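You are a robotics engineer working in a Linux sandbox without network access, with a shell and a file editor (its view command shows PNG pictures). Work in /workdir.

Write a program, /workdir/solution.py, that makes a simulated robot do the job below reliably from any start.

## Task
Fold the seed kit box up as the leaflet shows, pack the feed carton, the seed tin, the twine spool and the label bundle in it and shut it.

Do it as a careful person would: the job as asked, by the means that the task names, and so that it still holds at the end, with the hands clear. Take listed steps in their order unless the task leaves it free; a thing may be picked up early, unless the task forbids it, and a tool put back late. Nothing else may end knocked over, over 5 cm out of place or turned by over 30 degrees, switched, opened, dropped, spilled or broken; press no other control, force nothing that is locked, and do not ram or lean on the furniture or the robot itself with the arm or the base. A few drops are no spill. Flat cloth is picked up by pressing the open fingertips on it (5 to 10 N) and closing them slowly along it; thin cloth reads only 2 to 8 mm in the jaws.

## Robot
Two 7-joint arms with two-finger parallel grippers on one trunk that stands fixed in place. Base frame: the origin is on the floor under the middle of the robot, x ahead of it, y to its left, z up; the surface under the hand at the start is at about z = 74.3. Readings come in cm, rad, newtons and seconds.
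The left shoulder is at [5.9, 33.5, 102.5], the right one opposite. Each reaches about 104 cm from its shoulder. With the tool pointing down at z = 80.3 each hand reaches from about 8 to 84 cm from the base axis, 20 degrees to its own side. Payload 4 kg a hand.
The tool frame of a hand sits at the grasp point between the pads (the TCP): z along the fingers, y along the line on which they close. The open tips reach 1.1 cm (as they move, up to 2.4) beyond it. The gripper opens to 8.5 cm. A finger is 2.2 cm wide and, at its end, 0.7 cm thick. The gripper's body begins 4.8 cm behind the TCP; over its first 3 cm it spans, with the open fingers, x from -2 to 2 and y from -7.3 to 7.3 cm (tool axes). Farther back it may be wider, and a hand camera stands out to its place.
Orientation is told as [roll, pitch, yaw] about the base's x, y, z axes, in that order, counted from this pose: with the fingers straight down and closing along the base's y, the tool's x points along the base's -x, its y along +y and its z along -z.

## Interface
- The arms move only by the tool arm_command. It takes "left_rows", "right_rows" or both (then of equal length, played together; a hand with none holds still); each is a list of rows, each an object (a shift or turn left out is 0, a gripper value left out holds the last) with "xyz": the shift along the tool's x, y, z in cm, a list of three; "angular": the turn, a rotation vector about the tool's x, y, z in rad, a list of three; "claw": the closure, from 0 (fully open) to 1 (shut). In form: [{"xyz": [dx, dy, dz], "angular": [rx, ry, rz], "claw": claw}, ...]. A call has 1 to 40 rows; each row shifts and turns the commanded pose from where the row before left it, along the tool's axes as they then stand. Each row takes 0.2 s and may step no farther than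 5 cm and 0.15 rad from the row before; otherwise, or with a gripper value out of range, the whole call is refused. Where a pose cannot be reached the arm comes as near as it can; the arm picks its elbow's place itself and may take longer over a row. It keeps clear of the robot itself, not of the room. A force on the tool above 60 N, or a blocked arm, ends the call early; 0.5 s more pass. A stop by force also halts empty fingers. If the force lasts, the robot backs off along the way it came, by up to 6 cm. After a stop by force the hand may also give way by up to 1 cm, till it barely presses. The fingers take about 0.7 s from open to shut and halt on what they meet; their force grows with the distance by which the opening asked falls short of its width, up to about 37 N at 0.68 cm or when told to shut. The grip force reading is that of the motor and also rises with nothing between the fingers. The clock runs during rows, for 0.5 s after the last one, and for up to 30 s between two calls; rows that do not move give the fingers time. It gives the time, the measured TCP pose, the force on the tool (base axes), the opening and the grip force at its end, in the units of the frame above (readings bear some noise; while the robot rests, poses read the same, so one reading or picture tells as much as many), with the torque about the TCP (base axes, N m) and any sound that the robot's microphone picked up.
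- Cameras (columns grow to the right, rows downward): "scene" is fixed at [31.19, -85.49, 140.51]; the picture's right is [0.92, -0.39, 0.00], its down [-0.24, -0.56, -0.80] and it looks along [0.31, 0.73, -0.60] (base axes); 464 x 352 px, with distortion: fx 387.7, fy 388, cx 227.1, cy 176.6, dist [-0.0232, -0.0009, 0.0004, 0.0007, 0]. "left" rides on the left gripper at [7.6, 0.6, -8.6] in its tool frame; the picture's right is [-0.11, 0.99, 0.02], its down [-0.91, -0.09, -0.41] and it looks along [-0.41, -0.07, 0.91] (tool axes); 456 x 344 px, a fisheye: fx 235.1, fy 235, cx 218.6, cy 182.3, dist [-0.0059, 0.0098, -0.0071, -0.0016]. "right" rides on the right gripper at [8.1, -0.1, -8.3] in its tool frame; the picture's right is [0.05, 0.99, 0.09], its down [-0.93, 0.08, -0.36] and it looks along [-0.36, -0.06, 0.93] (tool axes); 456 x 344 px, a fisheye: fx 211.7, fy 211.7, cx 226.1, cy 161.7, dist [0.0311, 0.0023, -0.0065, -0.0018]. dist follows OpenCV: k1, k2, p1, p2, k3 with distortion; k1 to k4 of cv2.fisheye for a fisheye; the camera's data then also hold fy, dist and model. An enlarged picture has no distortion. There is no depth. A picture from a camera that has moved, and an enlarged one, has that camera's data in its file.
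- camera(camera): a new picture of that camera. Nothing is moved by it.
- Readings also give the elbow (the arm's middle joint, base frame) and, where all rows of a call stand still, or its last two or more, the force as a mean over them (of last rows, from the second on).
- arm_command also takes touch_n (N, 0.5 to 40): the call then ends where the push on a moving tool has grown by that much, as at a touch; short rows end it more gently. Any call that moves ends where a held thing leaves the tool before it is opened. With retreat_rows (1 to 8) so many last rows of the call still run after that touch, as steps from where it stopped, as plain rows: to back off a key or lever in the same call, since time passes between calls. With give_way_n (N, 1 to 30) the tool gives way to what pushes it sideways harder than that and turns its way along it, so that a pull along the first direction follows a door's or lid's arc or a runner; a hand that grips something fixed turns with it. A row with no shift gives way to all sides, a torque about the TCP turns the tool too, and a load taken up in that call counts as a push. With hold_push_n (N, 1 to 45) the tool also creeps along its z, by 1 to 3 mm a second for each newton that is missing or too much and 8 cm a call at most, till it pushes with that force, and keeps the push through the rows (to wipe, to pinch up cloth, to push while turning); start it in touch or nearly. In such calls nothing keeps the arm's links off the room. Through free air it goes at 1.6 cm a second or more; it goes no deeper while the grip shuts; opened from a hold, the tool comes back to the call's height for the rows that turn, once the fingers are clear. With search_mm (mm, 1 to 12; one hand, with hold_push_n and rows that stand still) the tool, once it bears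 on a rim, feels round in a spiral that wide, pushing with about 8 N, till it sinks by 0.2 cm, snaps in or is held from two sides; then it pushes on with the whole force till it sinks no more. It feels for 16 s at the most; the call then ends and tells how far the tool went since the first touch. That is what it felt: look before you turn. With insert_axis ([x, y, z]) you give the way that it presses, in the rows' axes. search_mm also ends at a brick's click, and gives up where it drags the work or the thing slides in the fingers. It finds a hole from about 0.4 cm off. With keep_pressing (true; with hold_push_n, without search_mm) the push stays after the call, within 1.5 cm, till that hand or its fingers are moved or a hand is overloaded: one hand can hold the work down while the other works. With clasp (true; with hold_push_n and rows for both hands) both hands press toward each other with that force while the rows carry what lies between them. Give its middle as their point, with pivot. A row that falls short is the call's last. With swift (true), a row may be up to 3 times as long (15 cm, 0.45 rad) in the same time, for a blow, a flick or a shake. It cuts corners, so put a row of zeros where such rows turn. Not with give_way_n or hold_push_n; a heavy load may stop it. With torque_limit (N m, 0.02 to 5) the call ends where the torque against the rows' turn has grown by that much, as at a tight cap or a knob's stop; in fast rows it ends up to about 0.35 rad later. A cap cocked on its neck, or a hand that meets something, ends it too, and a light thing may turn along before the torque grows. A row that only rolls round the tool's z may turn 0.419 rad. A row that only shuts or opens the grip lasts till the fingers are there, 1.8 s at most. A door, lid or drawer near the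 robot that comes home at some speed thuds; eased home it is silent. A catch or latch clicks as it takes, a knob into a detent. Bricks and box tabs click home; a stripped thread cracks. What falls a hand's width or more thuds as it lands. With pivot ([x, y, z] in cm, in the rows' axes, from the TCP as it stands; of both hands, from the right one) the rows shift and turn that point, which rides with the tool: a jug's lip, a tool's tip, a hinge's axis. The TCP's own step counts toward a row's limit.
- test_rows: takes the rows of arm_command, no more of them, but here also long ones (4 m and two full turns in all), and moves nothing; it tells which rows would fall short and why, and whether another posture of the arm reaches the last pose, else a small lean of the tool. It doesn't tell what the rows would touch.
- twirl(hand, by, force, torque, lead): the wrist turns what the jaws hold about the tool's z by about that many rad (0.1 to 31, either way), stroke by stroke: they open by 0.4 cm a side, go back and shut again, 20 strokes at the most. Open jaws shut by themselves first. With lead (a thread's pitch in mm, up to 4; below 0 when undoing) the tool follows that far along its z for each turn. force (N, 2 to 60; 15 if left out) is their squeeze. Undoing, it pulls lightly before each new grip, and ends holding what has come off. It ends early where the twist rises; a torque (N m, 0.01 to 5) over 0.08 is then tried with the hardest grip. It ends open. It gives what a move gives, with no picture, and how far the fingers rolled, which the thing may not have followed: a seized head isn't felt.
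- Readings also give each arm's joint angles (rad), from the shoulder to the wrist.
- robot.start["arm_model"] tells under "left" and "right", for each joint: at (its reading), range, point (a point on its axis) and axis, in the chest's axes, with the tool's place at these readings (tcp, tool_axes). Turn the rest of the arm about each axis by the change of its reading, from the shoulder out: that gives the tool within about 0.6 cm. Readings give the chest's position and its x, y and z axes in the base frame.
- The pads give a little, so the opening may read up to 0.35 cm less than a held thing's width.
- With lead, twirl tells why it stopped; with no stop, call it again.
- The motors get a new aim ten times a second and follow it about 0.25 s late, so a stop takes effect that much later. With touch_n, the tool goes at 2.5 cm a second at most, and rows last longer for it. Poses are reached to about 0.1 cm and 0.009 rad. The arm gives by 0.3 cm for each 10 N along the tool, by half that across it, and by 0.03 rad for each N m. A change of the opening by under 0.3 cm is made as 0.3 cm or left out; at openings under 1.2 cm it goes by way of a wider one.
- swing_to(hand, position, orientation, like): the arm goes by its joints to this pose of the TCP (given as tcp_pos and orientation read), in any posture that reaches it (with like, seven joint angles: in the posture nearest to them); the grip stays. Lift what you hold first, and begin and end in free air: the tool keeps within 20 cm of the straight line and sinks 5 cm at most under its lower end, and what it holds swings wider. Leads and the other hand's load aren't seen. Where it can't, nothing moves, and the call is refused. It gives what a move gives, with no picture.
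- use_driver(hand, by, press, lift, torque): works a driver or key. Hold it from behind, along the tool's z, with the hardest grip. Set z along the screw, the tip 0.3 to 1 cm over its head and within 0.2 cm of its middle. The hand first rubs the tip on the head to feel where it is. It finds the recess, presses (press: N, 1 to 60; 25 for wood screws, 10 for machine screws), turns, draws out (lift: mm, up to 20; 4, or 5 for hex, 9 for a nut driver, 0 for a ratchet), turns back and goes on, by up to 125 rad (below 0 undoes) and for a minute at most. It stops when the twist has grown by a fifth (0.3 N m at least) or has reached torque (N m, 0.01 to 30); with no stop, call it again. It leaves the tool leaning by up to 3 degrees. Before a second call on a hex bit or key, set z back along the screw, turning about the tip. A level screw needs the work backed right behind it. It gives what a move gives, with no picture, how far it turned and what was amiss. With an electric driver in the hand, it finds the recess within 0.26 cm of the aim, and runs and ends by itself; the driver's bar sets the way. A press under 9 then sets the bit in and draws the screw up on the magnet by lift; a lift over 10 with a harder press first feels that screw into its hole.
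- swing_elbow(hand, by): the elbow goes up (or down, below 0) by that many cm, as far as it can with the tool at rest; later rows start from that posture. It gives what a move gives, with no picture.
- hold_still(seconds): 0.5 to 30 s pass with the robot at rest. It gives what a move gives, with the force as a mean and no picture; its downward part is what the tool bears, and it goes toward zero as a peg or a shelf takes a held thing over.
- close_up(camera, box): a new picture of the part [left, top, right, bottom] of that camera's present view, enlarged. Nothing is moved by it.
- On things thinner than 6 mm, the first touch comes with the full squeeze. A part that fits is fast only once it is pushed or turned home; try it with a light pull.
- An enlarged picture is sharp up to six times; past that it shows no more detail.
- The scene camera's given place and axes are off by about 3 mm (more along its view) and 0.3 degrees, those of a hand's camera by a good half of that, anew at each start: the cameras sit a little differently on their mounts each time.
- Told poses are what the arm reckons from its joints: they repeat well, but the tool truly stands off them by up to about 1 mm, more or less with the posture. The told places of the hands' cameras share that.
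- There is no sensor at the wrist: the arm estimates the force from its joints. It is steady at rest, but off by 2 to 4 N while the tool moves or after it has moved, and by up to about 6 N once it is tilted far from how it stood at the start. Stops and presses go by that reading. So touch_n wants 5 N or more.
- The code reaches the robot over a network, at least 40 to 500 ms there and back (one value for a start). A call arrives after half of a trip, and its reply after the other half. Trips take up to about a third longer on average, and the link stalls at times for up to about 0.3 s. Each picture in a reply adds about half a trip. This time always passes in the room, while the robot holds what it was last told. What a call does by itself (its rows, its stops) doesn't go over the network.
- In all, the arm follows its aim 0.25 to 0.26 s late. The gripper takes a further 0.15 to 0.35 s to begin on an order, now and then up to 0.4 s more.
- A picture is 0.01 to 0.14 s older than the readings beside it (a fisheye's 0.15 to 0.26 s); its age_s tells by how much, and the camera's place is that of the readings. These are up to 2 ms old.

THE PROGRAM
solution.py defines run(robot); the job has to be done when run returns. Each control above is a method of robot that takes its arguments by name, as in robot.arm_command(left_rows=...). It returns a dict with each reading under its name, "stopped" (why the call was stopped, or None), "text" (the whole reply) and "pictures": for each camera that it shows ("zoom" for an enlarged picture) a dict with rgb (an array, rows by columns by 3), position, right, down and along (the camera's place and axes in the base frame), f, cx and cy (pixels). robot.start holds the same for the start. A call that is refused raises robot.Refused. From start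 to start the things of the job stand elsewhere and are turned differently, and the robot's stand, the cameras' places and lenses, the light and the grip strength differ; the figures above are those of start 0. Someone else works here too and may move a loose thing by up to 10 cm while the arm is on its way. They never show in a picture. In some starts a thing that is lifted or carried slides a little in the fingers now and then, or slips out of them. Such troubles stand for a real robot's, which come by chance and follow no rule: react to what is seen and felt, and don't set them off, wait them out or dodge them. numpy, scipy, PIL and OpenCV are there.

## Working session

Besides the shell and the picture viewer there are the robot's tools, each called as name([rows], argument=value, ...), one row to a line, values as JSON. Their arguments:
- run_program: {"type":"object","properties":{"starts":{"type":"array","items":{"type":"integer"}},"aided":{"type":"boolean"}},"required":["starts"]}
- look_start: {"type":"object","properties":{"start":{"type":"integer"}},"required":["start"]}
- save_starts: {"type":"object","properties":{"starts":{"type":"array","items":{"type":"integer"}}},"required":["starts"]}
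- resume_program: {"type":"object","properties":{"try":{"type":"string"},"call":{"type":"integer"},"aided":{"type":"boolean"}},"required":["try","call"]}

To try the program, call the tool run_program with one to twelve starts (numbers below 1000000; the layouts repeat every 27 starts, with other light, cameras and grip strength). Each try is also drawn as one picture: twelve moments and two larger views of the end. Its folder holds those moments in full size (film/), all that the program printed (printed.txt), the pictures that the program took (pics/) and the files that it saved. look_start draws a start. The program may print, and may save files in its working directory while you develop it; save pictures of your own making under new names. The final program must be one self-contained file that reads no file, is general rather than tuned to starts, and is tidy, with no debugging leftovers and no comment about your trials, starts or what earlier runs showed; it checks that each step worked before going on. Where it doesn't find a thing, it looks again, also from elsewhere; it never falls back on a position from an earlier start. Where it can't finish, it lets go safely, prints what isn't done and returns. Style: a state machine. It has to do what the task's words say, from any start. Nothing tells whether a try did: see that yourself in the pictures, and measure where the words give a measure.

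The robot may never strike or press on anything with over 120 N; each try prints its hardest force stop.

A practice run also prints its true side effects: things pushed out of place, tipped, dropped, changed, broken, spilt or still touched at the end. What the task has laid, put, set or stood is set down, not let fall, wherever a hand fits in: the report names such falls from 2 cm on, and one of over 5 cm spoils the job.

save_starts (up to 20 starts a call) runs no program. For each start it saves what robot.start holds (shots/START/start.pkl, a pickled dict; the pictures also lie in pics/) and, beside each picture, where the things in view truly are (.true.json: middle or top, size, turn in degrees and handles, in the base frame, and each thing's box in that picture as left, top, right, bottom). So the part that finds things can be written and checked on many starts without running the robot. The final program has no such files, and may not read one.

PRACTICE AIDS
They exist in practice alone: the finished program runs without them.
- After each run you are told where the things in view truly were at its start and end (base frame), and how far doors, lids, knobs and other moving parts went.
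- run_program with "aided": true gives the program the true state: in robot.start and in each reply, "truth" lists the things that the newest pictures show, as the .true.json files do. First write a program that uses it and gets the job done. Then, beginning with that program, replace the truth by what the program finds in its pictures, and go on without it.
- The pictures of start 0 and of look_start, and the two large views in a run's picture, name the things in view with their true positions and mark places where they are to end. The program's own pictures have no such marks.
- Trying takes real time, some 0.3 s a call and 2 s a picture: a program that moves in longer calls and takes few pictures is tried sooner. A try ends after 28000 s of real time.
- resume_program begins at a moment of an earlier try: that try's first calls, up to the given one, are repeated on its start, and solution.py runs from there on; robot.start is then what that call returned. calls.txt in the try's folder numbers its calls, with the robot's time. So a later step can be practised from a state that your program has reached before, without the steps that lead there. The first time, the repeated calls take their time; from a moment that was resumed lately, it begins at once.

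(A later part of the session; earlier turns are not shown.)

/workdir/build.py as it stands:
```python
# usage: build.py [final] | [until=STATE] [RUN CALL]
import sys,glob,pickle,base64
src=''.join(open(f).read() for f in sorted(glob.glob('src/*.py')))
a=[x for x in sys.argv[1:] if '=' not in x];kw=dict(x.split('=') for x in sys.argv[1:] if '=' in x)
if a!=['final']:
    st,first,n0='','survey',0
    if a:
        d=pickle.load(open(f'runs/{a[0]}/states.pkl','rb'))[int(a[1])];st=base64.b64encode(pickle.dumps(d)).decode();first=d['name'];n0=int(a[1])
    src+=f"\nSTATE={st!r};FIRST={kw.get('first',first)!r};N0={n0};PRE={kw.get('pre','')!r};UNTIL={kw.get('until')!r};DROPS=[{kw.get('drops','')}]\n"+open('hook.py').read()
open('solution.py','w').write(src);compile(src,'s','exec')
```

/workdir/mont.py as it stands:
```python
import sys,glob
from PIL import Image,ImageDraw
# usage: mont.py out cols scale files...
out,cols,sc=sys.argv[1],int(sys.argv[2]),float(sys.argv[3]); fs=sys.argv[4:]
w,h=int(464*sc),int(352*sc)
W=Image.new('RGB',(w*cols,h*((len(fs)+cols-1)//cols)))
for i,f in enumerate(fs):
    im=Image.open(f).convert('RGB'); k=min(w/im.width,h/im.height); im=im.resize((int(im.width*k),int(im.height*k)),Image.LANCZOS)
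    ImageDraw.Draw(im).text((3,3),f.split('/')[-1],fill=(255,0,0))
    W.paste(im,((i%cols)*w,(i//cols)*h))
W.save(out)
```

```bash
cd /workdir && cat src/f_job.py
```

```text
# ---------------------------------------------------------------------------- the job

SIDE_PANELS = {(name, side) for name in ("side", "front ear", "back ear") for side in (FAR, NEAR)}
LID_PANELS = {"back", "lid", "flap", ("wing", FAR), ("wing", NEAR)}
ONE_PLY, ASKEW, THREE_PLY = (0.15, 0.7), (0.15, 1.2), (0.7, 1.3)      # openings of jaws that hold card
OVER_THINGS, OVER_RIM, OVER_LID = 3, 6.9, 19
LID_REST = 37                         # the back wall's angle under the weight of the open lid


class Job:
    """What is known of the table, and the moves that the states share."""

    def __init__(self, robot):
        self.robot, self.arms = robot, Arms(robot)
        self.mounts, self.tones = dict.fromkeys(HANDS, np.zeros(6)), dict.fromkeys(HANDS)
        self.box = self.edge = self.table = self.bare = None
        self.views, self.items, self.packed = [], {}, set()
        self.handled = set()          # panels that have been bent, whether or not their fold is finished
        self.loaded = None            # the hand that holds one of the things

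    def go(self, front=None, back=None, **options):
        """Moves the hands at the box's front and back through poses in the box frame."""
        paths = zip(HANDS[::self.box.mirror], (front, back))
        return self.arms.move({hand: [self.box.place(pose) for pose in path] for hand, path in paths if path},
                              **options)

    def hand(self, role):
        return HANDS[::self.box.mirror][role == "back"]

    def view(self, hand):
        picture = self.robot.camera(camera=hand)["pictures"][hand]
        return View(hand, picture, self.arms.measured(hand), self.mounts[hand], self.tones[hand])

    def overview(self, stands):
        """Pictures of both cameras from high above the table."""
        views = []
        for x, y in stands:
            self.arms.move({hand: [Pose((x, y * side, 106), upright(0), WIDE)] for hand, side in SIDES.items()},
                           rest=2)
            views += [self.view(hand) for hand in HANDS]
        return views

    def look(self):
        """Finds the box anew from above."""
        for hand in filter(self.arms.flipped, HANDS):
            self.arms.reset(hand)
        self.go([Pose((10, 0, 22), tool(180), WIDE), Pose((9, 0, 22), tool(90))],
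                [Pose((-22, 0, 24), tool(180), WIDE), Pose(None, tool(270))], rest=2)
        self.views = [self.view(hand) for hand in HANDS]
        self.go([Pose(None, tool(180))], [Pose(None, tool(180))])
        self.arms.raise_elbows()
        folds = self.box.folds
        skip = {name for name in SIDE_PANELS if ("side", name[1]) in self.handled and "front" not in folds}
        if "back" in self.handled:
            skip |= LID_PANELS
        if "front" in self.handled and "front" not in folds:
            skip |= {"front", "top", "inner"}
        box, agreement = fit_box(self.views, self.box, skip)
        if agreement < 0.6:
            rough = search_box(self.views, self.box, self.box.heading + np.arange(-40, 41, 4), 14)
            box, agreement = max((box, agreement), fit_box(self.views, rough, skip), key=lambda fit: fit[1])
        if agreement < 0.35:
            raise Setback("the box does not look as it should")
        self.box = box

    def gauge(self, name, angles):
        """Which of these angles of a crease suits the last look best; 0 if card and edges show it flat."""
        if name not in self.handled:
            return 0
        flat, bent = self.box.folded({name: 0}), [self.box.folded({name: angle}) for angle in angles]
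        matches = [match_outline(view, flat, set(PANELS) - {name}, 0.6) for view in self.views]
        edges_seen = sum(2 * len(match[0]) - match[3] for match in matches) >= 0
        return likeliest(self.views, bent + [flat] if edges_seen else bent).folds[name]

    def confirm(self, changes, along_with=()):
        """Looks whether these creases have taken their folds, and notes them if so."""
        before = {name: angle for name, angle in self.box.folds.items() if name not in changes}
        self.box = self.box.folded({**changes, **dict(along_with)})
        try:
            self.look()
            if not all(self.gauge(name, [angle]) for name, angle in changes.items()):
                raise Setback("the fold has not held")
        except Setback:
            self.box.folds = before
            raise

    def pinch(self, role, thickness=ONE_PLY):
        self.go(**{role: [Pose(gap=0)]}, rest=5)
        self.check_grip(role, thickness)

    def check_grip(self, role, thickness=ONE_PLY):
        for seconds in (2, 6, 15):
            if self.arms.measured(self.hand(role)).gap > thickness[1]:
                self.arms.wait(seconds)
        if not thickness[0] < self.arms.measured(self.hand(role)).gap < thickness[1]:
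            raise Setback("the fingers do not hold the card")

    def crease(self, role, poses, seconds):
        """Bends a pinched panel well past its place and holds it there, since card springs back."""
        self.go(**{role: poses}, step=1)
        self.arms.wait(seconds)
        self.check_grip(role)

    def release(self, role, pose, gap=3):
        self.go(**{role: [Pose(gap=gap)]}, rest=3)
        self.go(**{role: [pose.backed(8)]})

    def carry(self, role, pose, box):
        """Slides the box to a new place by the wall that is pinched."""
        self.box = box
        self.go(**{role: [pose]}, step=0.8, turn=2.5)

    def at_edge(self):
        """The place where the blank's near side juts out over the table's edge."""
        y = 3 * self.box.mirror
        edge = np.polyval(self.edge, y)
        return self.box.moved(min(edge + np.interp(edge, (28, 33), (8.5, 7.5)), 49.5), y,
                              90 * self.box.mirror - np.degrees(np.arctan(self.edge[0])))

    def at_work(self, margin=0.7, nearest=49):
        """The place straight before the robot where the base lies wholly on the table."""
        y = 3 * self.box.mirror
        edge = np.polyval(self.edge, (y - BASE_U, y + BASE_U)).max()
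        return self.box.moved(max(nearest, edge + BASE_V + margin), y, 90 * self.box.mirror)

    def let_go(self):
        """Sets down what is held, opens the fingers and draws both hands clear."""
        arms = self.arms
        if self.loaded:
            tip = arms.aims[self.loaded].tip
            with suppress(Setback):
                arms.move({self.loaded: [Pose(np.array([*tip[:2], self.table.z + 0.3]))]}, step=0.5, touch=6)
            self.loaded = None
        for hand in sorted(HANDS, key=lambda hand: -arms.aims[hand].tip[2]):
            pose = arms.measured(hand)
            clear = pose.opened(None).backed(8)
            for goal in (Pose(gap=pose.gap + 2.5 if pose.gap > 0.1 else 0), clear,
                         clear.shifted(max(0, 97 - clear.tip[2]) * Z)):
                with suppress(Setback):
                    arms.move({hand: [goal]}, step=1.5, rest=3)
        for hand in HANDS:
            with suppress(Setback, self.robot.Refused):
                arms.reset(hand)

    def find_items(self, views, names, maybe_on_edge=False):
        """Notes where these things are and where the table is free of tall ones."""
        self.items.update({name: find_item(name, views, self.box, None, maybe_on_edge) for name in names})
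        self.table = table_grid(self.box.origin[2], 0.4)
        gaps = [self.lane([self.box]), *self.gaps_to_items().values()]
        self.bare = bare_table(views, self.table) | (np.min(gaps, axis=0) < 1.5)

    def search_items(self, names):
        """Looks all over the table for these things, if need be also from other places."""
        rounds, views = (((65, 28), (44, 26)), ((62, 46), (40, 46)), ((60, 14), (42, 14))), []
        for stands in rounds:
            views += self.overview(stands)
            self.find_items(views, names, stands == rounds[-1])
            names = [name for name in names if self.items[name] is None]
            if not names:
                return
        raise Setback(f"the {names[0]} is nowhere to be seen")

    def lane(self, boxes):
        """For each cell of the table, how far it is from the card of any of these boxes."""
        slabs = self.box.slabs().values()
        return self.table.distance(self.table.fill(box.to_base(slab) for box in boxes for slab in slabs))

    def inland(self):
        """For each cell of the table, how far it is from the near edge."""
        return self.table.points[..., 0] - np.polyval(self.edge, self.table.points[..., 1])

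    def gaps_to_items(self):
        return {name: np.linalg.norm(self.table.points - seen.foot, axis=2) - KINDS[name].radius
                for name, seen in self.items.items() if seen}

    def gaps_to_obstacles(self):
        """For each cell of the table, how far it is from what stands there and is no part of the job."""
        return self.table.distance(~self.bare & (self.inland() > 2))

    def clearance(self, name):
        """For each cell of the table, how far it is from anything but this thing and flat card."""
        upstanding = self.table.fill(self.box.to_base(slab) for slab in self.box.slabs().values()
                                     if slab[..., 2].max() > 1)
        others = [gaps for other, gaps in self.gaps_to_items().items() if other != name]
        return np.min([self.table.distance(~self.bare | upstanding), *others], axis=0)

    def free_spot(self, name, lane):
        """The nearest place for a thing that is well clear of everything and within reach."""
        foot, cells = self.items[name].foot, self.table.points
        stretch = np.linalg.norm((cells - self.arms.shoulders[HANDS[int(foot[1] < 0)]])[..., :2], axis=2)
        room = np.min([lane - 3.5, self.clearance(name) - 4, self.inland() - 4, 70 - stretch, stretch - 22], axis=0)
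        merit = 12 * np.minimum(room, KINDS[name].radius) - np.linalg.norm(cells - foot, axis=2)
        return cells.reshape(-1, 3)[merit.argmax()]

    def in_box(self, point):
        return "front" in self.box.folds and (np.abs(self.box.from_base(point)[:2]) < (BASE_U, BASE_V)).all()

    def stowed(self, name):
        """Whether a thing lies flat in its place, clear of where the wings and the flap come down."""
        seen, kind = self.items[name], KINDS[name]
        middle = self.box.from_base(seen.foot)[:2]
        across = np.abs(spin(Z, seen.across) @ U @ self.box.axes)[:2]
        extent = seen.width / 2 if kind.is_round else (seen.width * across + seen.length * across[::-1]) / 2
        inside = (middle + extent < (6.7, 9)).all() and (middle - extent > (-7.6, -9)).all()
        return inside and not seen.on_edge and np.linalg.norm(middle - kind.place) < 1.1

    def way_in(self, point):
        """The way of a thing from this place to above the box's rim: low and round the lid, where there is room."""
        if self.in_box(point):
            return [point + OVER_RIM * Z]
        u, v, _ = self.box.from_base(point)
        side = NEAR if v > 0 and u > -30 else FAR
        corners = [(max(u, -34), 18 * side), (0, 18 * side)] if u < 0 else [(min(u, 16), np.clip(v, -18, 18))]
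        way = [self.box.to_base((*corner, OVER_THINGS)) for corner in [(u, v), *corners]]
        room = self.table.read(self.gaps_to_obstacles(), np.linspace(way[:-1], way[1:], 20))
        if room.min() < min(7, room[0, 0] - 1):
            return [point + OVER_LID * Z, self.box.origin + OVER_LID * Z]
        return [*way, way[-1] + (OVER_RIM - OVER_THINGS) * Z]

    def close_look(self, name, hand, foot):
        """Sights a thing from just above it; against card, where glare can hide it, if need be also from aside."""
        views = []
        for aside in (0, 6, -6) if self.in_box(foot) else (0,):
            self.arms.move({hand: [Pose(foot + (-6, aside * self.box.mirror, 12), upright(0))]}, rest=2)
            views.append(self.view(hand))
            seen = find_item(name, views, self.box, foot)
            if seen and seen.misfit < 0.18 and np.linalg.norm(seen.foot - foot) < 0.7:
                break
        return seen

    def hover(self, name, hand=None):
        """Brings a hand over the thing and looks at it closely; gives that hand."""
        for _ in range(4):
            if self.items[name] is None:
                self.search_items([name])
            foot = self.items[name].foot
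            if hand is None or foot[1] * SIDES[hand] < -12:
                hand = HANDS[int(foot[1] < 0)]
            other = HANDS[hand == "left"]
            self.arms.move({hand: [Pose(foot + (-6, 0, 22), upright(0), WIDE)],
                            other: [Pose((44, 32 * SIDES[other], self.table.z + 24), upright(0))]})
            seen = self.items[name] = self.close_look(name, hand, foot)
            if seen and np.linalg.norm(seen.foot - foot) < 2:
                return hand
            self.rise(hand)
        raise Setback(f"the {name} is not where it was seen")

    def rise(self, hand):
        """Takes a hand straight up, above everything on the table."""
        pose = self.arms.aims[hand].opened(None)
        high = pose.shifted((self.table.z + 22 - pose.tip[2]) * Z)
        self.arms.move({hand: [high, Pose(None, upright(0))]})

    def grasp_on(self, name, hand):
        """The pose with the jaws round a thing that leaves room for the fingers and the hand's camera."""
        seen = self.items[name]
        gap, across = min(seen.width + (1 if self.in_box(seen.foot) else 2), WIDE), seen.across
        if KINDS[name].is_round and not seen.on_edge:
            room, fingers = self.clearance(name), np.outer((-1, 1), (gap / 2 + 0.5, gap / 2 + 2)).ravel()
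            across = max(sorted(range(0, 180, 15), key=lambda way: abs(way - 90)), key=lambda way: min(
                4, *self.table.read(room, seen.foot + np.outer(fingers, spin(Z, way) @ U))))
        arm = bearing(seen.foot - self.arms.shoulders[hand])
        axes = upright(arm + wrap(2 * (across + 90 - arm)) / 2)
        ahead, behind = self.table.read(self.gaps_to_obstacles(), seen.foot + np.outer((8, -8), axes[:, 0]))
        if ahead < min(5, behind):
            axes = axes @ spin(V, 15)     # leaning back lifts the camera and draws it in
        grasp = self.arms.within_reach(hand, Pose(seen.foot + (2 if seen.on_edge else 0.5) * Z, axes, gap))
        return grasp.shifted((gap / 2 * abs(grasp.axes[2, 1]) - shortening(seen.width)) * Z)

    def pick(self, name):
        """Takes a thing gently by its sides; gives the hand."""
        hand = self.hover(name)
        seen, grasp = self.items[name], self.grasp_on(name, hand)
        self.arms.move({hand: [grasp.shifted(10 * Z), grasp.backed(6)]}, rest=2)
        now = find_item(name, [self.view(hand)], self.box, seen.foot, False)
        if now and not seen.on_edge and np.linalg.norm(now.foot - seen.foot) > 1.6:
            self.items[name] = now
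            raise Setback(f"the {name} has been moved")
        floor = 2 * HALF * self.in_box(seen.foot)
        if not self.arms.move({hand: [grasp.shifted(floor * Z)]}, step=0.5, touch=8):
            # The thing may be lying on another one.
            floor = self.arms.aims[hand].tip[2] - grasp.tip[2] + 0.4
            if floor > 2.9:
                raise Setback(f"a finger came down on something by the {name}")
            self.arms.move({hand: [grasp.shifted(floor * Z)]})
        self.items[name] = seen._replace(foot=seen.foot + floor * Z)
        for squeeze in (0.6, 0.95):
            self.arms.move({hand: [Pose(gap=seen.width - squeeze)]}, rest=6)
            if self.arms.grips(hand):
                return hand
        raise Setback(f"the fingers have missed the {name}")

    def transfer(self, name, goal, jaws=None):
        """Sets a thing down on the goal, if asked with the jaws along a bearing; gives the hand."""
        hand = self.loaded = self.pick(name)
        grasp, width, seen = self.arms.aims[hand], self.arms.measured(hand).gap, self.items[name]
        if seen.on_edge:
            goal, jaws = self.free_spot(name, self.lane([self.box])), None
        turn = 0 if jaws is None else wrap(2 * (jaws - bearing(grasp.axes[:, 1]))) / 2
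        twist = wrap(bearing(grasp.axes[:, 0]) - bearing(goal - self.arms.shoulders[hand])) + turn
        if abs(twist) > 120:
            turn -= 180 * np.sign(twist)
        halfway, down = (grasp.turned(Z, share * turn, seen.foot).shifted(goal - seen.foot) for share in (0.5, 1))
        way = [seen.foot + OVER_THINGS * Z, goal + OVER_THINGS * Z]
        if self.in_box(seen.foot) or self.in_box(goal):
            way = self.way_in(seen.foot) + self.way_in(goal)[::-1]
        path = [grasp.backed(2.5), *(grasp.shifted(point - seen.foot) for point in way[:-1]),
                halfway.shifted((way[-2] + way[-1]) / 2 - goal),
                down.shifted(way[-1] - goal), down.shifted(2.8 * Z)]
        if seen.on_edge:
            axis = down.axes[:, 0] * np.sign(down.axes[:, 1] @ (self.arms.shoulders[hand] - goal))
            down = down.turned(axis, 35, goal).shifted(0.5 * Z)
        try:
            self.arms.move({hand: path}, step=2, loaded=hand)
            self.arms.move({hand: [down.shifted(-0.1 * Z)]}, step=0.4, touch=6, loaded=hand)
        except Slip:
            self.loaded = None
            raise
        finally:
            self.items[name] = seen._replace(foot=np.array([*self.arms.measured(hand).tip[:2], self.table.z]))
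        self.arms.move({hand: [Pose(gap=width + (3 if seen.on_edge else 0.9))]}, rest=4)
        self.loaded = None
        self.arms.move({hand: [down.backed(7)]}, step=1.5)
        self.rise(hand)
        if seen.on_edge:
            raise Setback(f"the {name} stood on edge and had to be laid flat first")
        return hand
```

```bash
cd /workdir && cat src/g_states.py
```

```text
# ---------------------------------------------------------------------------- the states

class State(Enum):
    SURVEY = "find the blank and the things"
    MAKE_ROOM = "put the things out of the blank's way"
    SLIDE = "draw the blank to the table's edge"
    FAR_SIDE = "fold the far side up"
    NEAR_SIDE = "fold the near side up"
    FRONT_EARS = "turn the front ears in"
    BACK_EARS = "turn the back ears in"
    FRONT_WALL = "roll the front wall over the ears"
    LATCH = "press the tabs into their slots"
    BACK_WALL = "fold the back wall up"
    WINGS = "fold the lid's wings"
    FLAP = "fold the lid's flap"
    PACK = "pack the things"
    SHUT = "shut the lid"
    DONE = "nothing"


def survey(job):
    """Finds the blank, the table's height and edge and the things, and calibrates the cameras."""
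    arms = job.arms
    views = [job.view(hand) for hand in HANDS]
    for hand in HANDS:
        arms.reset(hand)
    views += job.overview(((42, 24), (65, 28)) if job.box is None else ((46, 14), (62, 16)))
    for first in (0, 1):
        learn_tones(views[first::2])
    rough = search_box(views[2:], Box((54, 0, TABLE_HEIGHT), 90, {}), range(0, 360, 4), 22)
    job.tones = {hand: learn_tones(views[first::2], rough) for first, hand in enumerate(HANDS)}
    job.box, agreement = fit_box(views, rough, free_height=True)
    if agreement < 0.35:
        raise Setback("no flat blank is to be seen")
    x, y, z = job.box.origin
    arms.move({"left": [Pose((x - 4, y + 4, z + 2), upright(0), 0)], "right": [Pose((45, -30, z + 25))]})
    if arms.move({"left": [Pose((x - 4, y + 4, z - 1.5))]}, step=0.15, touch=6):
        raise Setback("the table is not where it seemed")
    job.box.origin[2] = arms.measured("left").tip[2] - 2 * HALF
    arms.move({hand: [Pose((x - 2, y - 5 * job.box.mirror + 14 * side, z + 22), upright(0), WIDE)]
               for hand, side in SIDES.items()}, rest=2)
    views += [job.view(hand) for hand in HANDS]
    if fit_box(views[-2:], job.box)[1] < 0.35:
        raise Setback("the blank has been moved")
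    job.mounts = calibrate(views, job.box)
    job.box = fit_box(views[-2:], job.box)[0]
    job.edge = find_table_edge(views[2:6], job.box)
    job.find_items(views[2:6], KINDS)
    return State.MAKE_ROOM


def make_room(job):
    """Puts aside the things that the blank would run into."""
    missing = [name for name in KINDS if job.items[name] is None]
    if missing:
        job.search_items(missing)
    stops = [(*box.origin[:2], job.box.heading + wrap(box.heading - job.box.heading))
             for box in (job.box, job.at_edge(), job.at_work())]
    places = np.vstack([np.linspace(*stops[:2], 12), np.linspace(*stops[1:], 6)])
    lane = job.lane([job.box.moved(*place) for place in places])
    for name, kind in KINDS.items():
        if job.table.read(lane, job.items[name].foot[None])[0] < kind.radius + 2:
            job.transfer(name, job.free_spot(name, lane))
    planned = job.box
    job.look()
    if job.box.gap_to(planned) > 2:
        raise Setback("the blank has been moved")
    return State.SLIDE


def slide(job):
    """Draws the blank to the table's edge with a fingertip in each notch behind the back ears."""
    swapped = job.box.mirror * wrap(job.box.heading) > 97
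    sides = dict(zip(HANDS[::job.box.mirror], (FAR, NEAR) if swapped else (NEAR, FAR)))

    def fingertip(hand, u, v, z):
        axes = tool(180 + 20 * sides[hand], 14 if hand == job.hand("front") else 0)
        pose = job.arms.within_reach(hand, job.box.place(Pose((u, sides[hand] * v, z), axes, 0)))
        return pose.shifted(corner_drop(pose.axes) * Z)

    def both(near, far, **options):
        return job.arms.move({hand: [fingertip(hand, *point) for point in (near if side == NEAR else far)]
                              for hand, side in sides.items()}, **options)

    over, beside = [(-15.6, 13.6, 14), (-15.6, 13.6, 0.7)], [(-15.6, 13.6, -0.2)]
    near_notch, far_notch = [(-14.95, 12.65, -0.2)], [(-14.8, 12.3, -0.2)]
    job.arms.splay_elbows()
    both(over, over, step=2)
    both(beside + near_notch, beside + far_notch, step=0.4)
    job.box = job.at_edge()
    both(near_notch, far_notch, step=0.8, turn=2.3)
    both([(-15.4, 13.6, 0), (-15.4, 13.6, 1.5), (-12, 8, 1.5), (-12, 8, 0)], far_notch, step=1.5)
    both([(-12, 8, 0), (-12, 8, 3), (-15, 13, 16)], [(-15.4, 13.6, 0), (-15.4, 13.6, 3), (-15, 13, 16)], step=1.5)
    job.go([Pose((8, 13 * sides[job.hand("front")], 20))])
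    job.look()
    if job.box.gap_to(job.at_edge()) > 3:
        raise Setback("the blank has not come along")
    return State.FAR_SIDE


def fold_far_side(job):
    """Tips the blank over the table's edge, bites the raised far side and folds it up."""
    def wall(angle):
        return on_side(FAR, angle, 0, 30, 90, 3.1)

    name = ("side", FAR)
    standing = job.gauge(name, (40, 60, 85))
    if standing:
        job.go([wall(max(standing, 60)).backed(8).opened(WIDE), wall(max(standing, 60))])
    elif job.box.gap_to(job.at_edge()) > 3:
        return State.MAKE_ROOM
    else:
        tilt, brink = 14, job.box.origin[0] - np.polyval(job.edge, job.box.origin[1])
        raised = np.array([0, brink + 0.3 - (brink + 15) * cos(tilt), (brink + 15) * sin(tilt)])
        bite, presser = biting(raised, tool(90, 30, -31), WIDE, 2.4), resting(-3, 14.2, 2 * HALF, tool(180, -12))
        job.go([Pose((10, -8, 14), bite.axes, WIDE), bite.shifted(3 * Z), bite],
               [presser.shifted((-5, 0, 12)), presser.shifted(3 * Z), presser.shifted(0.4 * Z)])
        job.go(back=[presser.shifted(-((13.2 - brink) * sin(tilt) + 0.15) * Z)], step=0.3)
        job.go([Pose(gap=1.5)], rest=4)
        job.go(back=[presser.shifted(5 * Z), Pose((-20, 0, 14), tool(180))])
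    job.pinch("front", ASKEW)
    job.handled.add(name)
    job.go([wall(angle) for angle in np.linspace(max(standing, 60), 90, 3)], step=1)
    job.check_grip("front")
    job.carry("front", wall(90), job.at_work())
    job.crease("front", [wall(angle) for angle in np.linspace(100, 147, 5)], 11)
    job.go([wall(angle) for angle in np.linspace(135, 86, 5)], step=1)
    job.release("front", wall(86))
    job.confirm({name: 86})
    return State.NEAR_SIDE


def fold_near_side(job):
    """Raises the blank's front by the far wall, bites the near side and folds it up."""
    def wall(angle):
        return on_side(NEAR, angle, 4, -15, 270, 2.8)

    name = ("side", NEAR)
    standing = job.gauge(name, (40, 60, 80))
    start, holder = wall(max(standing, 55)), on_side(FAR, 88, 2, 25, 90, 3.0, 0.2)
    job.arms.splay_elbows()
    job.go([holder.backed(8).opened(4.2), holder], [Pose((-12, 12, 16), tool(225), 6)])
    job.pinch("front")
    job.carry("front", holder, job.at_work())
    if standing:
        job.go(back=[start.backed(7).opened(WIDE), start])
    else:
        bite = biting(np.array([4, 14.97, 0]), tool(270, -15, 35), 6, 1.7).turned(V, -15, REAR_CREASE)
        job.go([holder.shifted(0.2 * Z).turned(V, -15, REAR_CREASE)], turn=3.5)
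        job.go(back=[bite.shifted((-2, -1, 8)), bite.shifted(2.5 * Z), bite], step=1.5)
        job.go(back=[Pose(gap=2.8)], rest=4)
        job.go([holder], [start], step=0.5, turn=3)
    job.pinch("back", ASKEW)
    job.handled.add(name)
    job.release("front", holder)
    job.go([Pose((22, -5, 16), tool(180))])
    job.crease("back", [wall(angle) for angle in np.linspace(max(standing, 55), 135, 8)], 9)
    job.go(back=[wall(angle) for angle in np.linspace(124, 80, 5)], step=1)
    job.release("back", wall(80))
    job.confirm({name: 80})
    return State.FRONT_EARS


def fold_ears(job, kind, end, bend, rest, grip):
    """Turns in the two ears at one end while the other hand pins the base."""
    worker, helper = ("front", "back")[::end]
    pin = resting(-6 * end, 0, 2 * HALF, tool(180, -35 * end))
    job.go(**{helper: [pin.shifted(8 * Z), pin.shifted(0.4 * Z)]}, step=2)
    job.go(**{helper: [pin.shifted(-0.5 * Z)]}, step=0.4)
    for side in (FAR, NEAR):
        if (kind, side) in job.box.folds:
            continue
        start = job.gauge((kind, side), (15, 45, 75))
        bending = [on_ear(end, side, angle, grip) for angle in np.linspace(start, bend, 12)]
        easing = [on_ear(end, side, angle, grip) for angle in np.linspace(bend, rest + 3, 6)]
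        job.go(**{worker: [bending[0].backed(7).opened(WIDE if start else 4.2), bending[0]]})
        job.pinch(worker)
        job.handled.add((kind, side))
        job.crease(worker, bending, 7)
        job.go(**{worker: easing})
        job.release(worker, easing[-1], 2.5)
        job.box = job.box.folded({(kind, side): rest})
    job.go(**{helper: [pin.shifted((end, 0, 8))], worker: [Pose((14 * end, 0, 16), tool(180))]})
    job.confirm({(kind, FAR): rest, (kind, NEAR): rest})


def fold_front_ears(job):
    fold_ears(job, "front ear", 1, 140, 82, 3.7)
    return State.BACK_EARS


def fold_back_ears(job):
    fold_ears(job, "back ear", -1, 152, 90, 4.3)
    return State.FRONT_WALL


def roll_front_wall(job):
    """Raises the front wall, rolls the inner wall over the ears and squeezes the two together."""
    def wall(angle, lift=0.15):
        return on_side(NEAR, angle, -2, -22, 90, 2.8, lift)

    near, far = Pose((6.55, 4.8, 2.2), tool(180, 0, 35)), Pose((7.1, -5, 1.2), tool(180, 0, -15))
    shapes = [job.box.folded({"front": front, "top": top, "inner": inner})
              for front in (0, 20, 35, 50) for top, inner in ((0, 0), (52, 22))]
    bent = "front" in job.handled and likeliest(job.views, shapes).folds["top"] > 0
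    job.arms.splay_elbows()
    job.go([Pose((24, 0, 12), tool(270, 28), 0), Pose((24, 0, 6)), Pose((22, 0, 4))],
           [Pose((-8, 10, 14), wall(80).axes, 4.2), wall(80).backed(7), wall(80)])
    job.pinch("back")
    job.go(back=[wall(90), wall(90, 0.4).turned(V, -14, REAR_CREASE)], turn=3.5)
    job.go([by_edge((17.8, -3, 2), tool(270, 28), -U)], step=1.5)
    job.handled.add("front")
    job.go(back=[wall(90, -0.4)], turn=3)
    job.go(rolling_path(bent), step=0.5, turn=3.5)
    job.release("back", wall(88), 2.5)
    job.go(back=[Pose((-8, 18, 12), tool(90, -10)), Pose((-4, 20, 12), tool(180, 0, 10), 5.5),
                 near.shifted((0, 1.5, 6)), near], step=1.5)
    job.go(back=[near.shifted(1.05 * U).opened(0)], step=0.3, rest=8)
    # The tabs scrape over the base, which takes the grip of both hands.
    job.go([Pose((3, -6, 9)), far.backed(9).opened(4.6), far], step=1.5)
    job.go([far.shifted(0.5 * U).opened(0)], step=0.3, rest=12)
    job.check_grip("back", THREE_PLY)
    job.release("front", far.shifted(0.5 * U))
    job.release("back", near.shifted(1.05 * U))
    job.go([Pose((16, -5, 18))], [Pose((-14, 8, 18))])
    job.confirm({"front": 90}, {"top": 90, "inner": 90, ("side", FAR): 89, ("side", NEAR): 89,
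                                ("front ear", FAR): 90, ("front ear", NEAR): 90})
    return State.LATCH


def latch(job):
    """Presses on the wall's top until both tabs have clicked into their slots."""
    for v in (0, 5, -5):
        if job.arms.clicks < 2:
            job.go([Pose((7.3, v, 9), tool(270), 0), Pose((7.3, v, 6))])
            job.go([Pose((7.3, v, 4.2))], step=0.3, rest=3)
            job.go([Pose((7.3, v, 9))])
    if job.arms.clicks < 2:
        hold_front_wall(job)
        raise Setback("the tabs have not clicked home")
    job.look()
    return State.BACK_WALL


def hold_front_wall(job):
    job.go([ON_FRONT_WALL.backed(7).opened(3.4), ON_FRONT_WALL])
    job.pinch("front", THREE_PLY)


def raise_back_wall(job):
    """Tips the box forward, puts a finger under the lid and folds the back wall up by it."""
    def tipped(pose, angle):
        return pose.turned(V, angle, FRONT_CREASE)

    job.go(back=[Pose((-42, 0, 20), tool(90, -40), 0)])
    hold_front_wall(job)
    job.handled.add("back")
    job.go([tipped(ON_FRONT_WALL, angle) for angle in (13, 26, 40)])
    job.go(back=[tipped(on_lid(0, 0, 22, 110, 7), 40), tipped(on_lid(0, 0, 13, 112, 2.5), 40)])
    job.go([tipped(ON_FRONT_WALL, angle) for angle in (30, 20, 10, 0)],
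           [tipped(on_lid(54 - 1.35 * angle, 0, 13, 70 + angle), angle) for angle in (30, 20, 10, 0)], step=1.5)
    job.go(back=[on_lid(66, 0, 13, 60), on_lid(78, 3, 13, 50), on_lid(90, 6, 13, 40)], step=1.5)
    job.arms.wait(8)
    job.go(back=[on_lid(70, 0, 13, 55), on_lid(54, 0, 13, 60), on_lid(36, 0, 13, 60, 1), on_lid(36, 0, 25, 55, 2),
                 Pose((-36, 0, 26), tool(135, -20))], step=1.5)
    job.release("front", ON_FRONT_WALL)
    job.confirm({"back": LID_REST})
    return State.WINGS


def fold_wings(job):
    """Creases each wing, with the box turned so that the arm reaches round it."""
    starts = {side: job.gauge(("wing", side), (15, 50, 80)) for side in (FAR, NEAR)}
    hold_front_wall(job)
    for side, x, heading in ((FAR, 48, 74), (NEAR, 51, 105)):
        if ("wing", side) in job.box.folds:
            continue
        job.carry("front", ON_FRONT_WALL, job.box.moved(x, 3 * job.box.mirror, heading * job.box.mirror))
        start = starts[side]
        grasp = on_wing(side, start, LID_REST)
        job.go(back=[grasp.backed(9).shifted(7 * Z).opened(6.8), grasp.backed(7), grasp])
        job.pinch("back")
        job.handled.add(("wing", side))
        job.crease("back", [on_wing(side, angle, np.interp(angle, (start, 90), (LID_REST, 52)))
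                            for angle in np.linspace(start, 152, 12)], 9)
        job.go(back=[on_wing(side, *angles) for angles in np.linspace((152, 52), (92, 42), 6)])
        job.release("back", on_wing(side, 90, 42), 2.5)
        job.box = job.box.folded({("wing", side): 89})
    job.go(back=[Pose((-30, 0, 28), tool(225, -20))])
    job.release("front", ON_FRONT_WALL)
    job.confirm({("wing", FAR): 89, ("wing", NEAR): 89})
    return State.FLAP


def fold_flap(job):
    """Creases the lid's flap and puts the box in its place for packing."""
    start = job.gauge("flap", (10, 30, 55))
    job.arms.splay_elbows()
    hold_front_wall(job)
    grasp = on_flap(start, LID_REST)
    job.go(back=[grasp.backed(8).shifted(5 * Z).opened(6.8), grasp.backed(8), grasp])
    job.pinch("back")
    job.handled.add("flap")
    job.crease("back", [on_flap(angle, LID_REST) for angle in np.linspace(start, 100, 9)], 6)
    job.go(back=[on_flap(angle, LID_REST) for angle in np.linspace(100, 60, 5)])
    job.release("back", on_flap(60, LID_REST))
    job.carry("front", ON_FRONT_WALL, job.at_work(2, 41))
    job.release("front", ON_FRONT_WALL)
    job.confirm({"flap": 58})
    return State.PACK


def pack(job):
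    """Lays the next thing in its place in the box and looks that it lies there."""
    name = next(name for name in KINDS if name not in job.packed)
    kind = KINDS[name]
    hand = job.transfer(name, job.box.to_base((*kind.place, 2 * HALF)), bearing(job.box.axes @ kind.jaws))
    job.rise(job.hover(name, hand))
    job.look()
    if not job.stowed(name):
        raise Setback(f"the {name} does not lie in its place in the box")
    job.packed.add(name)
    return State.PACK if len(job.packed) < len(KINDS) else State.SHUT


def shut(job):
    """Brings the lid over, tucks the flap in behind the front wall and pushes the lid home."""
    pin = Pose((7.7, 0, 5.2), tool(180, 50), 0)
    job.go([pin.shifted((5, 0, 9)), pin.shifted(3 * Z), pin.shifted(1.2 * Z)],
           [Pose((-36, 0, 24), tool(90, -45), 0), on_lid(36, 0, 19, 58, 3), on_lid(36, 0, 13, 58, 1.5)])
    job.go([pin], step=0.4)
    job.handled.add("lid")
    job.go(back=[on_lid(55, 0, 13, 58), on_lid(75, 3, 13, 55), on_lid(90, 8, 12, 45), on_lid(90, 30, 10, 35)],
           step=1.2)
    job.go(back=[on_lid(90, 42, 8.5, 30), on_lid(90, 52, 7.5, 27), on_lid(90, 61, 7, 25)], step=0.6)
    job.go([Pose((9, 0, 6.8)), Pose((13, 0, 8)), Pose((12, 0, 16)), Pose((7, 0, 16), tool(180, 25), 4.8),
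            astride_flap(60, 58, 1.5), astride_flap(61, 64)], step=1.5)
    backstop = [by_edge((u, 0, 4), tool(90, -25), U) for u in (-9.6, -8.1)]
    job.go(back=[on_lid(90, 61, 4, 25, 1), Pose((-11, 0, 7.5)), *backstop], step=1.2)
    job.go([astride_flap(61, flap) for flap in (70, 80, 90, 106)], step=0.5)
    job.go([astride_flap(lid, 106) for lid in (68, 77)], step=0.6)
    job.go([by_finger((2.9, 0, z), tool(180, lean), 4.8, -U) for z, lean in ((6.8, 12), (5.65, -3))],
           step=0.4, turn=3.5, rest=3)
    job.arms.wait(8)
    blocked = job.box.from_base(job.arms.measured(job.hand("front")).tip)[2] > RIM + 0.3
    job.go([Pose((5, 0, 12)), Pose((10, 0, 22))], [Pose((-12, 0, 4)), Pose((-14, 0, 16), tool(90, -45), WIDE)],
           step=1.5, rest=2)
    slanting = job.view(job.hand("back"))
    job.confirm({"lid": 90}, {"back": 90, "flap": 90})
    ajar = [job.box.folded({"lid": lid, "flap": flap}) for lid, flap in ((85, 95), (75, 100), (85, 20))]
    if blocked or likeliest([slanting], [job.box, *ajar]) is not job.box:
        raise Setback("the lid does not lie flush")
    return State.DONE


ACTIONS = {
    State.SURVEY: survey, State.MAKE_ROOM: make_room, State.SLIDE: slide,
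    State.FAR_SIDE: fold_far_side, State.NEAR_SIDE: fold_near_side,
    State.FRONT_EARS: fold_front_ears, State.BACK_EARS: fold_back_ears,
    State.FRONT_WALL: roll_front_wall, State.LATCH: latch, State.BACK_WALL: raise_back_wall,
    State.WINGS: fold_wings, State.FLAP: fold_flap, State.PACK: pack, State.SHUT: shut,
}
TRIES = 5


def run(robot):
    """Each state gives the next one.  After a setback the robot lets go, looks and tries that state again."""
    job, state = Job(robot), State.SURVEY
    setbacks, unsure = Counter(), False
    while state is not State.DONE:
        try:
            if unsure and state is not State.SURVEY:
                job.look()
            state, unsure = ACTIONS[state](job), False
        except (Setback, robot.Refused) as trouble:
            print(f"Trying to {state.value}: {trouble}.")
            job.let_go()
            unsure = True
            setbacks[state, len(job.packed)] += 1
            if setbacks[state, len(job.packed)] == TRIES:
                states = list(ACTIONS)
                print("Not done:", "; ".join(left.value for left in states[states.index(state):]))
                print("Not packed:", ", ".join(name for name in KINDS if name not in job.packed) or "nothing")
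                return
    print("The box is folded, packed and shut.")
```

```bash
cd /workdir && python3 build.py final && mkdir -p bak/073 && cp -r src bak/073/ && cp solution.py bak/073/solution_final.py && grep -n "truth\|open(\|pickle" solution.py
```

```text
(no output)
```

run_program(starts=[115,4322])

```text
start 115: the program ran to its end; ended at 1043 s after 373 calls; force stops 0; side effects: none; picture: runs/073_start115/film.png
truly, at the start (base frame, cm): seed kit box middle [51.8, -6.9, 73.6], turned 20.0 degrees; feed carton middle [70.8, -41.9, 74.5], turned -141.0 degrees; seed kit box inside top [51.7, -6.7, 73.8], turned 20.0 degrees; seed tin middle [41.6, -32.0, 74.5], turned 163.0 degrees; twine spool middle [49.4, 34.9, 74.5], turned 5.0 degrees; label bundle middle [66.7, 26.6, 74.3], turned -37.0 degrees; seed kit box lid middle [44.6, 12.9, 73.6], turned to -0.0 degrees (shut 90.0, open 0.0); seed kit box left front ear middle [43.9, -21.2, 73.6], turned to -0.0 degrees (shut 90.0, open 0.0); seed kit box lid flap middle [41.2, 22.2, 73.6], turned to 0.0 degrees (shut 90.0, open 0.0); seed kit box left side middle [40.2, -11.1, 73.6], turned to 0.0 degrees (shut 90.0, open 0.0); seed kit box left lid wing middle [33.9, 9.4, 73.6], turned to 0.0 degrees (shut 90.0, open 0.0); seed kit box right lid wing middle [55.0, 17.1, 73.6], turned to 0.0 degrees (shut 90.0, open 0.0); seed kit box back wall middle [48.1, 3.3, 73.6], turned to -0.0 degrees (shut 90.0, open 0.0); seed kit box front wall middle [55.5, -17.1, 73.6], turned to -0.0 degrees (shut 90.0, open 0.0); seed kit box wall top middle [56.5, -19.9, 73.6], turned to -0.0 degrees (shut 90.0, open 0.0); seed kit box left back ear middle [36.6, -1.0, 73.6], turned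 to 0.0 degrees (shut 90.0, open 0.0)
truly, at the end (base frame, cm): seed kit box inside top [48.6, -3.5, 73.8], turned 0.0 degrees; seed kit box wall top middle [48.6, -11.6, 78.9], turned to 86.9 degrees (shut 90.0, open 0.0); seed kit box lid middle [48.6, -3.0, 79.0], turned to 92.1 degrees (shut 90.0, open 0.0); seed kit box lid flap middle [48.6, -10.7, 76.8], turned to 87.6 degrees (shut 90.0, open 0.0); seed kit box inner wall middle [48.6, -11.2, 76.3], turned to 92.3 degrees (shut 90.0, open 0.0); seed kit box front wall middle [48.6, -11.9, 76.3], turned to 89.5 degrees (shut 90.0, open 0.0); seed kit box left lid wing middle [39.4, -3.3, 76.9], turned to 89.4 degrees (shut 90.0, open 0.0); seed kit box right lid wing middle [57.8, -3.4, 76.9], turned to 89.6 degrees (shut 90.0, open 0.0); seed kit box left side middle [38.9, -3.7, 76.3], turned to 89.3 degrees (shut 90.0, open 0.0); seed kit box right side middle [58.3, -3.7, 76.3], turned to 89.3 degrees (shut 90.0, open 0.0); seed kit box back wall middle [48.6, 4.6, 76.3], turned to 87.6 degrees (shut 90.0, open 0.0); lobelia nursery pot middle [84.7, 34.4, 79.6], turned 23.0 degrees
truly, parts that move: seed kit box lid turns from 90 (shut) to 0 (open) degrees: -0 at the start, -1.1 to 92.1 on the way, 92.1 at the end; seed kit box left front ear turns from 90 (shut) to 0 (open) degrees: -0 at the start, -0.8 to 140.6 on the way, 89.6 at the end; seed kit box lid flap turns from 90 (shut) to 0 (open) degrees: 0 at the start, -25.9 to 104.5 on the way, 87.6 at the end; seed kit box left side turns from 90 (shut) to 0 (open) degrees: 0 at the start, -6.9 to 132.9 on the way, 89.3 at the end; seed kit box left lid wing turns from 90 (shut) to 0 (open) degrees: 0 at the start, -2.8 to 150.5 on the way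, 89.4 at the end; seed kit box right lid wing turns from 90 (shut) to 0 (open) degrees: 0 at the start, 0 to 150.8 on the way, 89.6 at the end; seed kit box back wall turns from 90 (shut) to 0 (open) degrees: -0 at the start, -2.4 to 90.5 on the way, 87.6 at the end; seed kit box front wall turns from 90 (shut) to 0 (open) degrees: -0 at the start, -0 to 90.6 on the way, 89.5 at the end
Trying to fold the far side up: the fingers do not hold the card.
The box is folded, packed and shut.

start 4322: the program ran to its end; ended at 1007 s after 420 calls; force stops 0; side effects: none; picture: runs/073_start4322/film.png
truly, at the start (base frame, cm): seed kit box middle [49.1, -6.0, 73.9], turned -146.0 degrees; feed carton middle [55.2, -58.7, 74.8], turned 29.0 degrees; seed kit box inside top [49.2, -6.2, 74.1], turned -146.0 degrees; seed tin middle [46.5, 29.5, 74.8], turned -4.0 degrees; twine spool middle [67.2, 30.6, 74.8], turned 44.0 degrees; label bundle middle [56.3, -43.8, 74.7], turned 122.0 degrees; seed kit box left front ear middle [53.4, 9.7, 73.9], turned to -0.0 degrees (shut 90.0, open 0.0); seed kit box wall top middle [41.5, 5.5, 73.9], turned to -0.0 degrees (shut 90.0, open 0.0); seed kit box inner wall middle [39.8, 7.9, 73.9], turned to -0.0 degrees (shut 90.0, open 0.0); seed kit box front wall middle [43.1, 3.0, 73.9], turned to -0.0 degrees (shut 90.0, open 0.0); seed kit box left side middle [59.4, 0.8, 73.9], turned to 0.0 degrees (shut 90.0, open 0.0); seed kit box right lid wing middle [51.7, -30.1, 73.9], turned to 0.0 degrees (shut 90.0, open 0.0); seed kit box right back ear middle [44.8, -21.8, 73.9], turned to 0.0 degrees (shut 90.0, open 0.0); seed kit box lid middle [60.8, -23.6, 73.9], turned to 0.0 degrees (shut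 90.0, open 0.0); seed kit box left back ear middle [65.3, -8.2, 73.9], turned to 0.0 degrees (shut 90.0, open 0.0); seed kit box lid flap middle [66.3, -31.8, 73.9], turned to 0.0 degrees (shut 90.0, open 0.0)
truly, at the end (base frame, cm): seed kit box inside top [46.7, 3.2, 74.1], turned -180.0 degrees; seed kit box wall top middle [46.7, 11.2, 79.3], turned to 86.5 degrees (shut 90.0, open 0.0); seed kit box lid middle [46.7, 2.6, 79.2], turned to 92.3 degrees (shut 90.0, open 0.0); seed kit box lid flap middle [46.7, 10.4, 77.0], turned to 87.4 degrees (shut 90.0, open 0.0); seed kit box inner wall middle [46.7, 10.8, 76.7], turned to 92.7 degrees (shut 90.0, open 0.0); seed kit box front wall middle [46.7, 11.5, 76.6], turned to 89.5 degrees (shut 90.0, open 0.0); seed kit box right lid wing middle [37.5, 3.0, 77.2], turned to 89.4 degrees (shut 90.0, open 0.0); seed kit box left lid wing middle [55.9, 3.0, 77.2], turned to 88.9 degrees (shut 90.0, open 0.0); seed kit box right side middle [37.0, 3.3, 76.6], turned to 89.3 degrees (shut 90.0, open 0.0); seed kit box left side middle [56.4, 3.4, 76.6], turned to 89.3 degrees (shut 90.0, open 0.0); seed kit box back wall middle [46.7, -4.9, 76.6], turned to 87.6 degrees (shut 90.0, open 0.0); white daisy nursery pot middle [50.1, 49.2, 79.9], turned 113.0 degrees; leaflet middle [86.1, -8.6, 87.1], turned -74.0 degrees
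truly, parts that move: seed kit box left front ear turns from 90 (shut) to 0 (open) degrees: -0 at the start, -12.6 to 140.1 on the way, 89.6 at the end; seed kit box wall top turns from 90 (shut) to 0 (open) degrees: -0 at the start, -0 to 98.1 on the way, 86.5 at the end; seed kit box inner wall turns from 90 (shut) to 0 (open) degrees: -0 at the start, -0 to 108.4 on the way, 92.7 at the end; seed kit box front wall turns from 90 (shut) to 0 (open) degrees: -0 at the start, -0 to 90.6 on the way, 89.5 at the end; seed kit box left side turns from 90 (shut) to 0 (open) degrees: 0 at the start, 0 to 142.2 on the way, 89.3 at the end; seed kit box right lid wing turns from 90 (shut) to 0 (open) degrees: 0 at the start, -0.1 to 150.4 on the way, 89.4 at the end; seed kit box right back ear turns from 90 (shut) to 0 (open) degrees: 0 at the start, -0.3 to 152.2 on the way, 89.6 at the end; seed kit box lid turns from 90 (shut) to 0 (open) degrees: 0 at the start, -3.6 to 92.3 on the way, 92.3 at the end
Trying to put the things out of the blank's way: the fingers have missed the label bundle.
Trying to pack the things: the thing has slipped out of the fingers.
Trying to pack the things: the thing has slipped out of the fingers.
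The box is folded, packed and shut.
```

```bash
cd /workdir && F=""; for s in 115 4322; do F="$F $(ls runs/073_start$s/pics/*.png | tail -5 | head -3 | tr '\n' ' ')"; done; python3 mont.py v/m.png 3 1.0 $F
```

```text
(no output)
```

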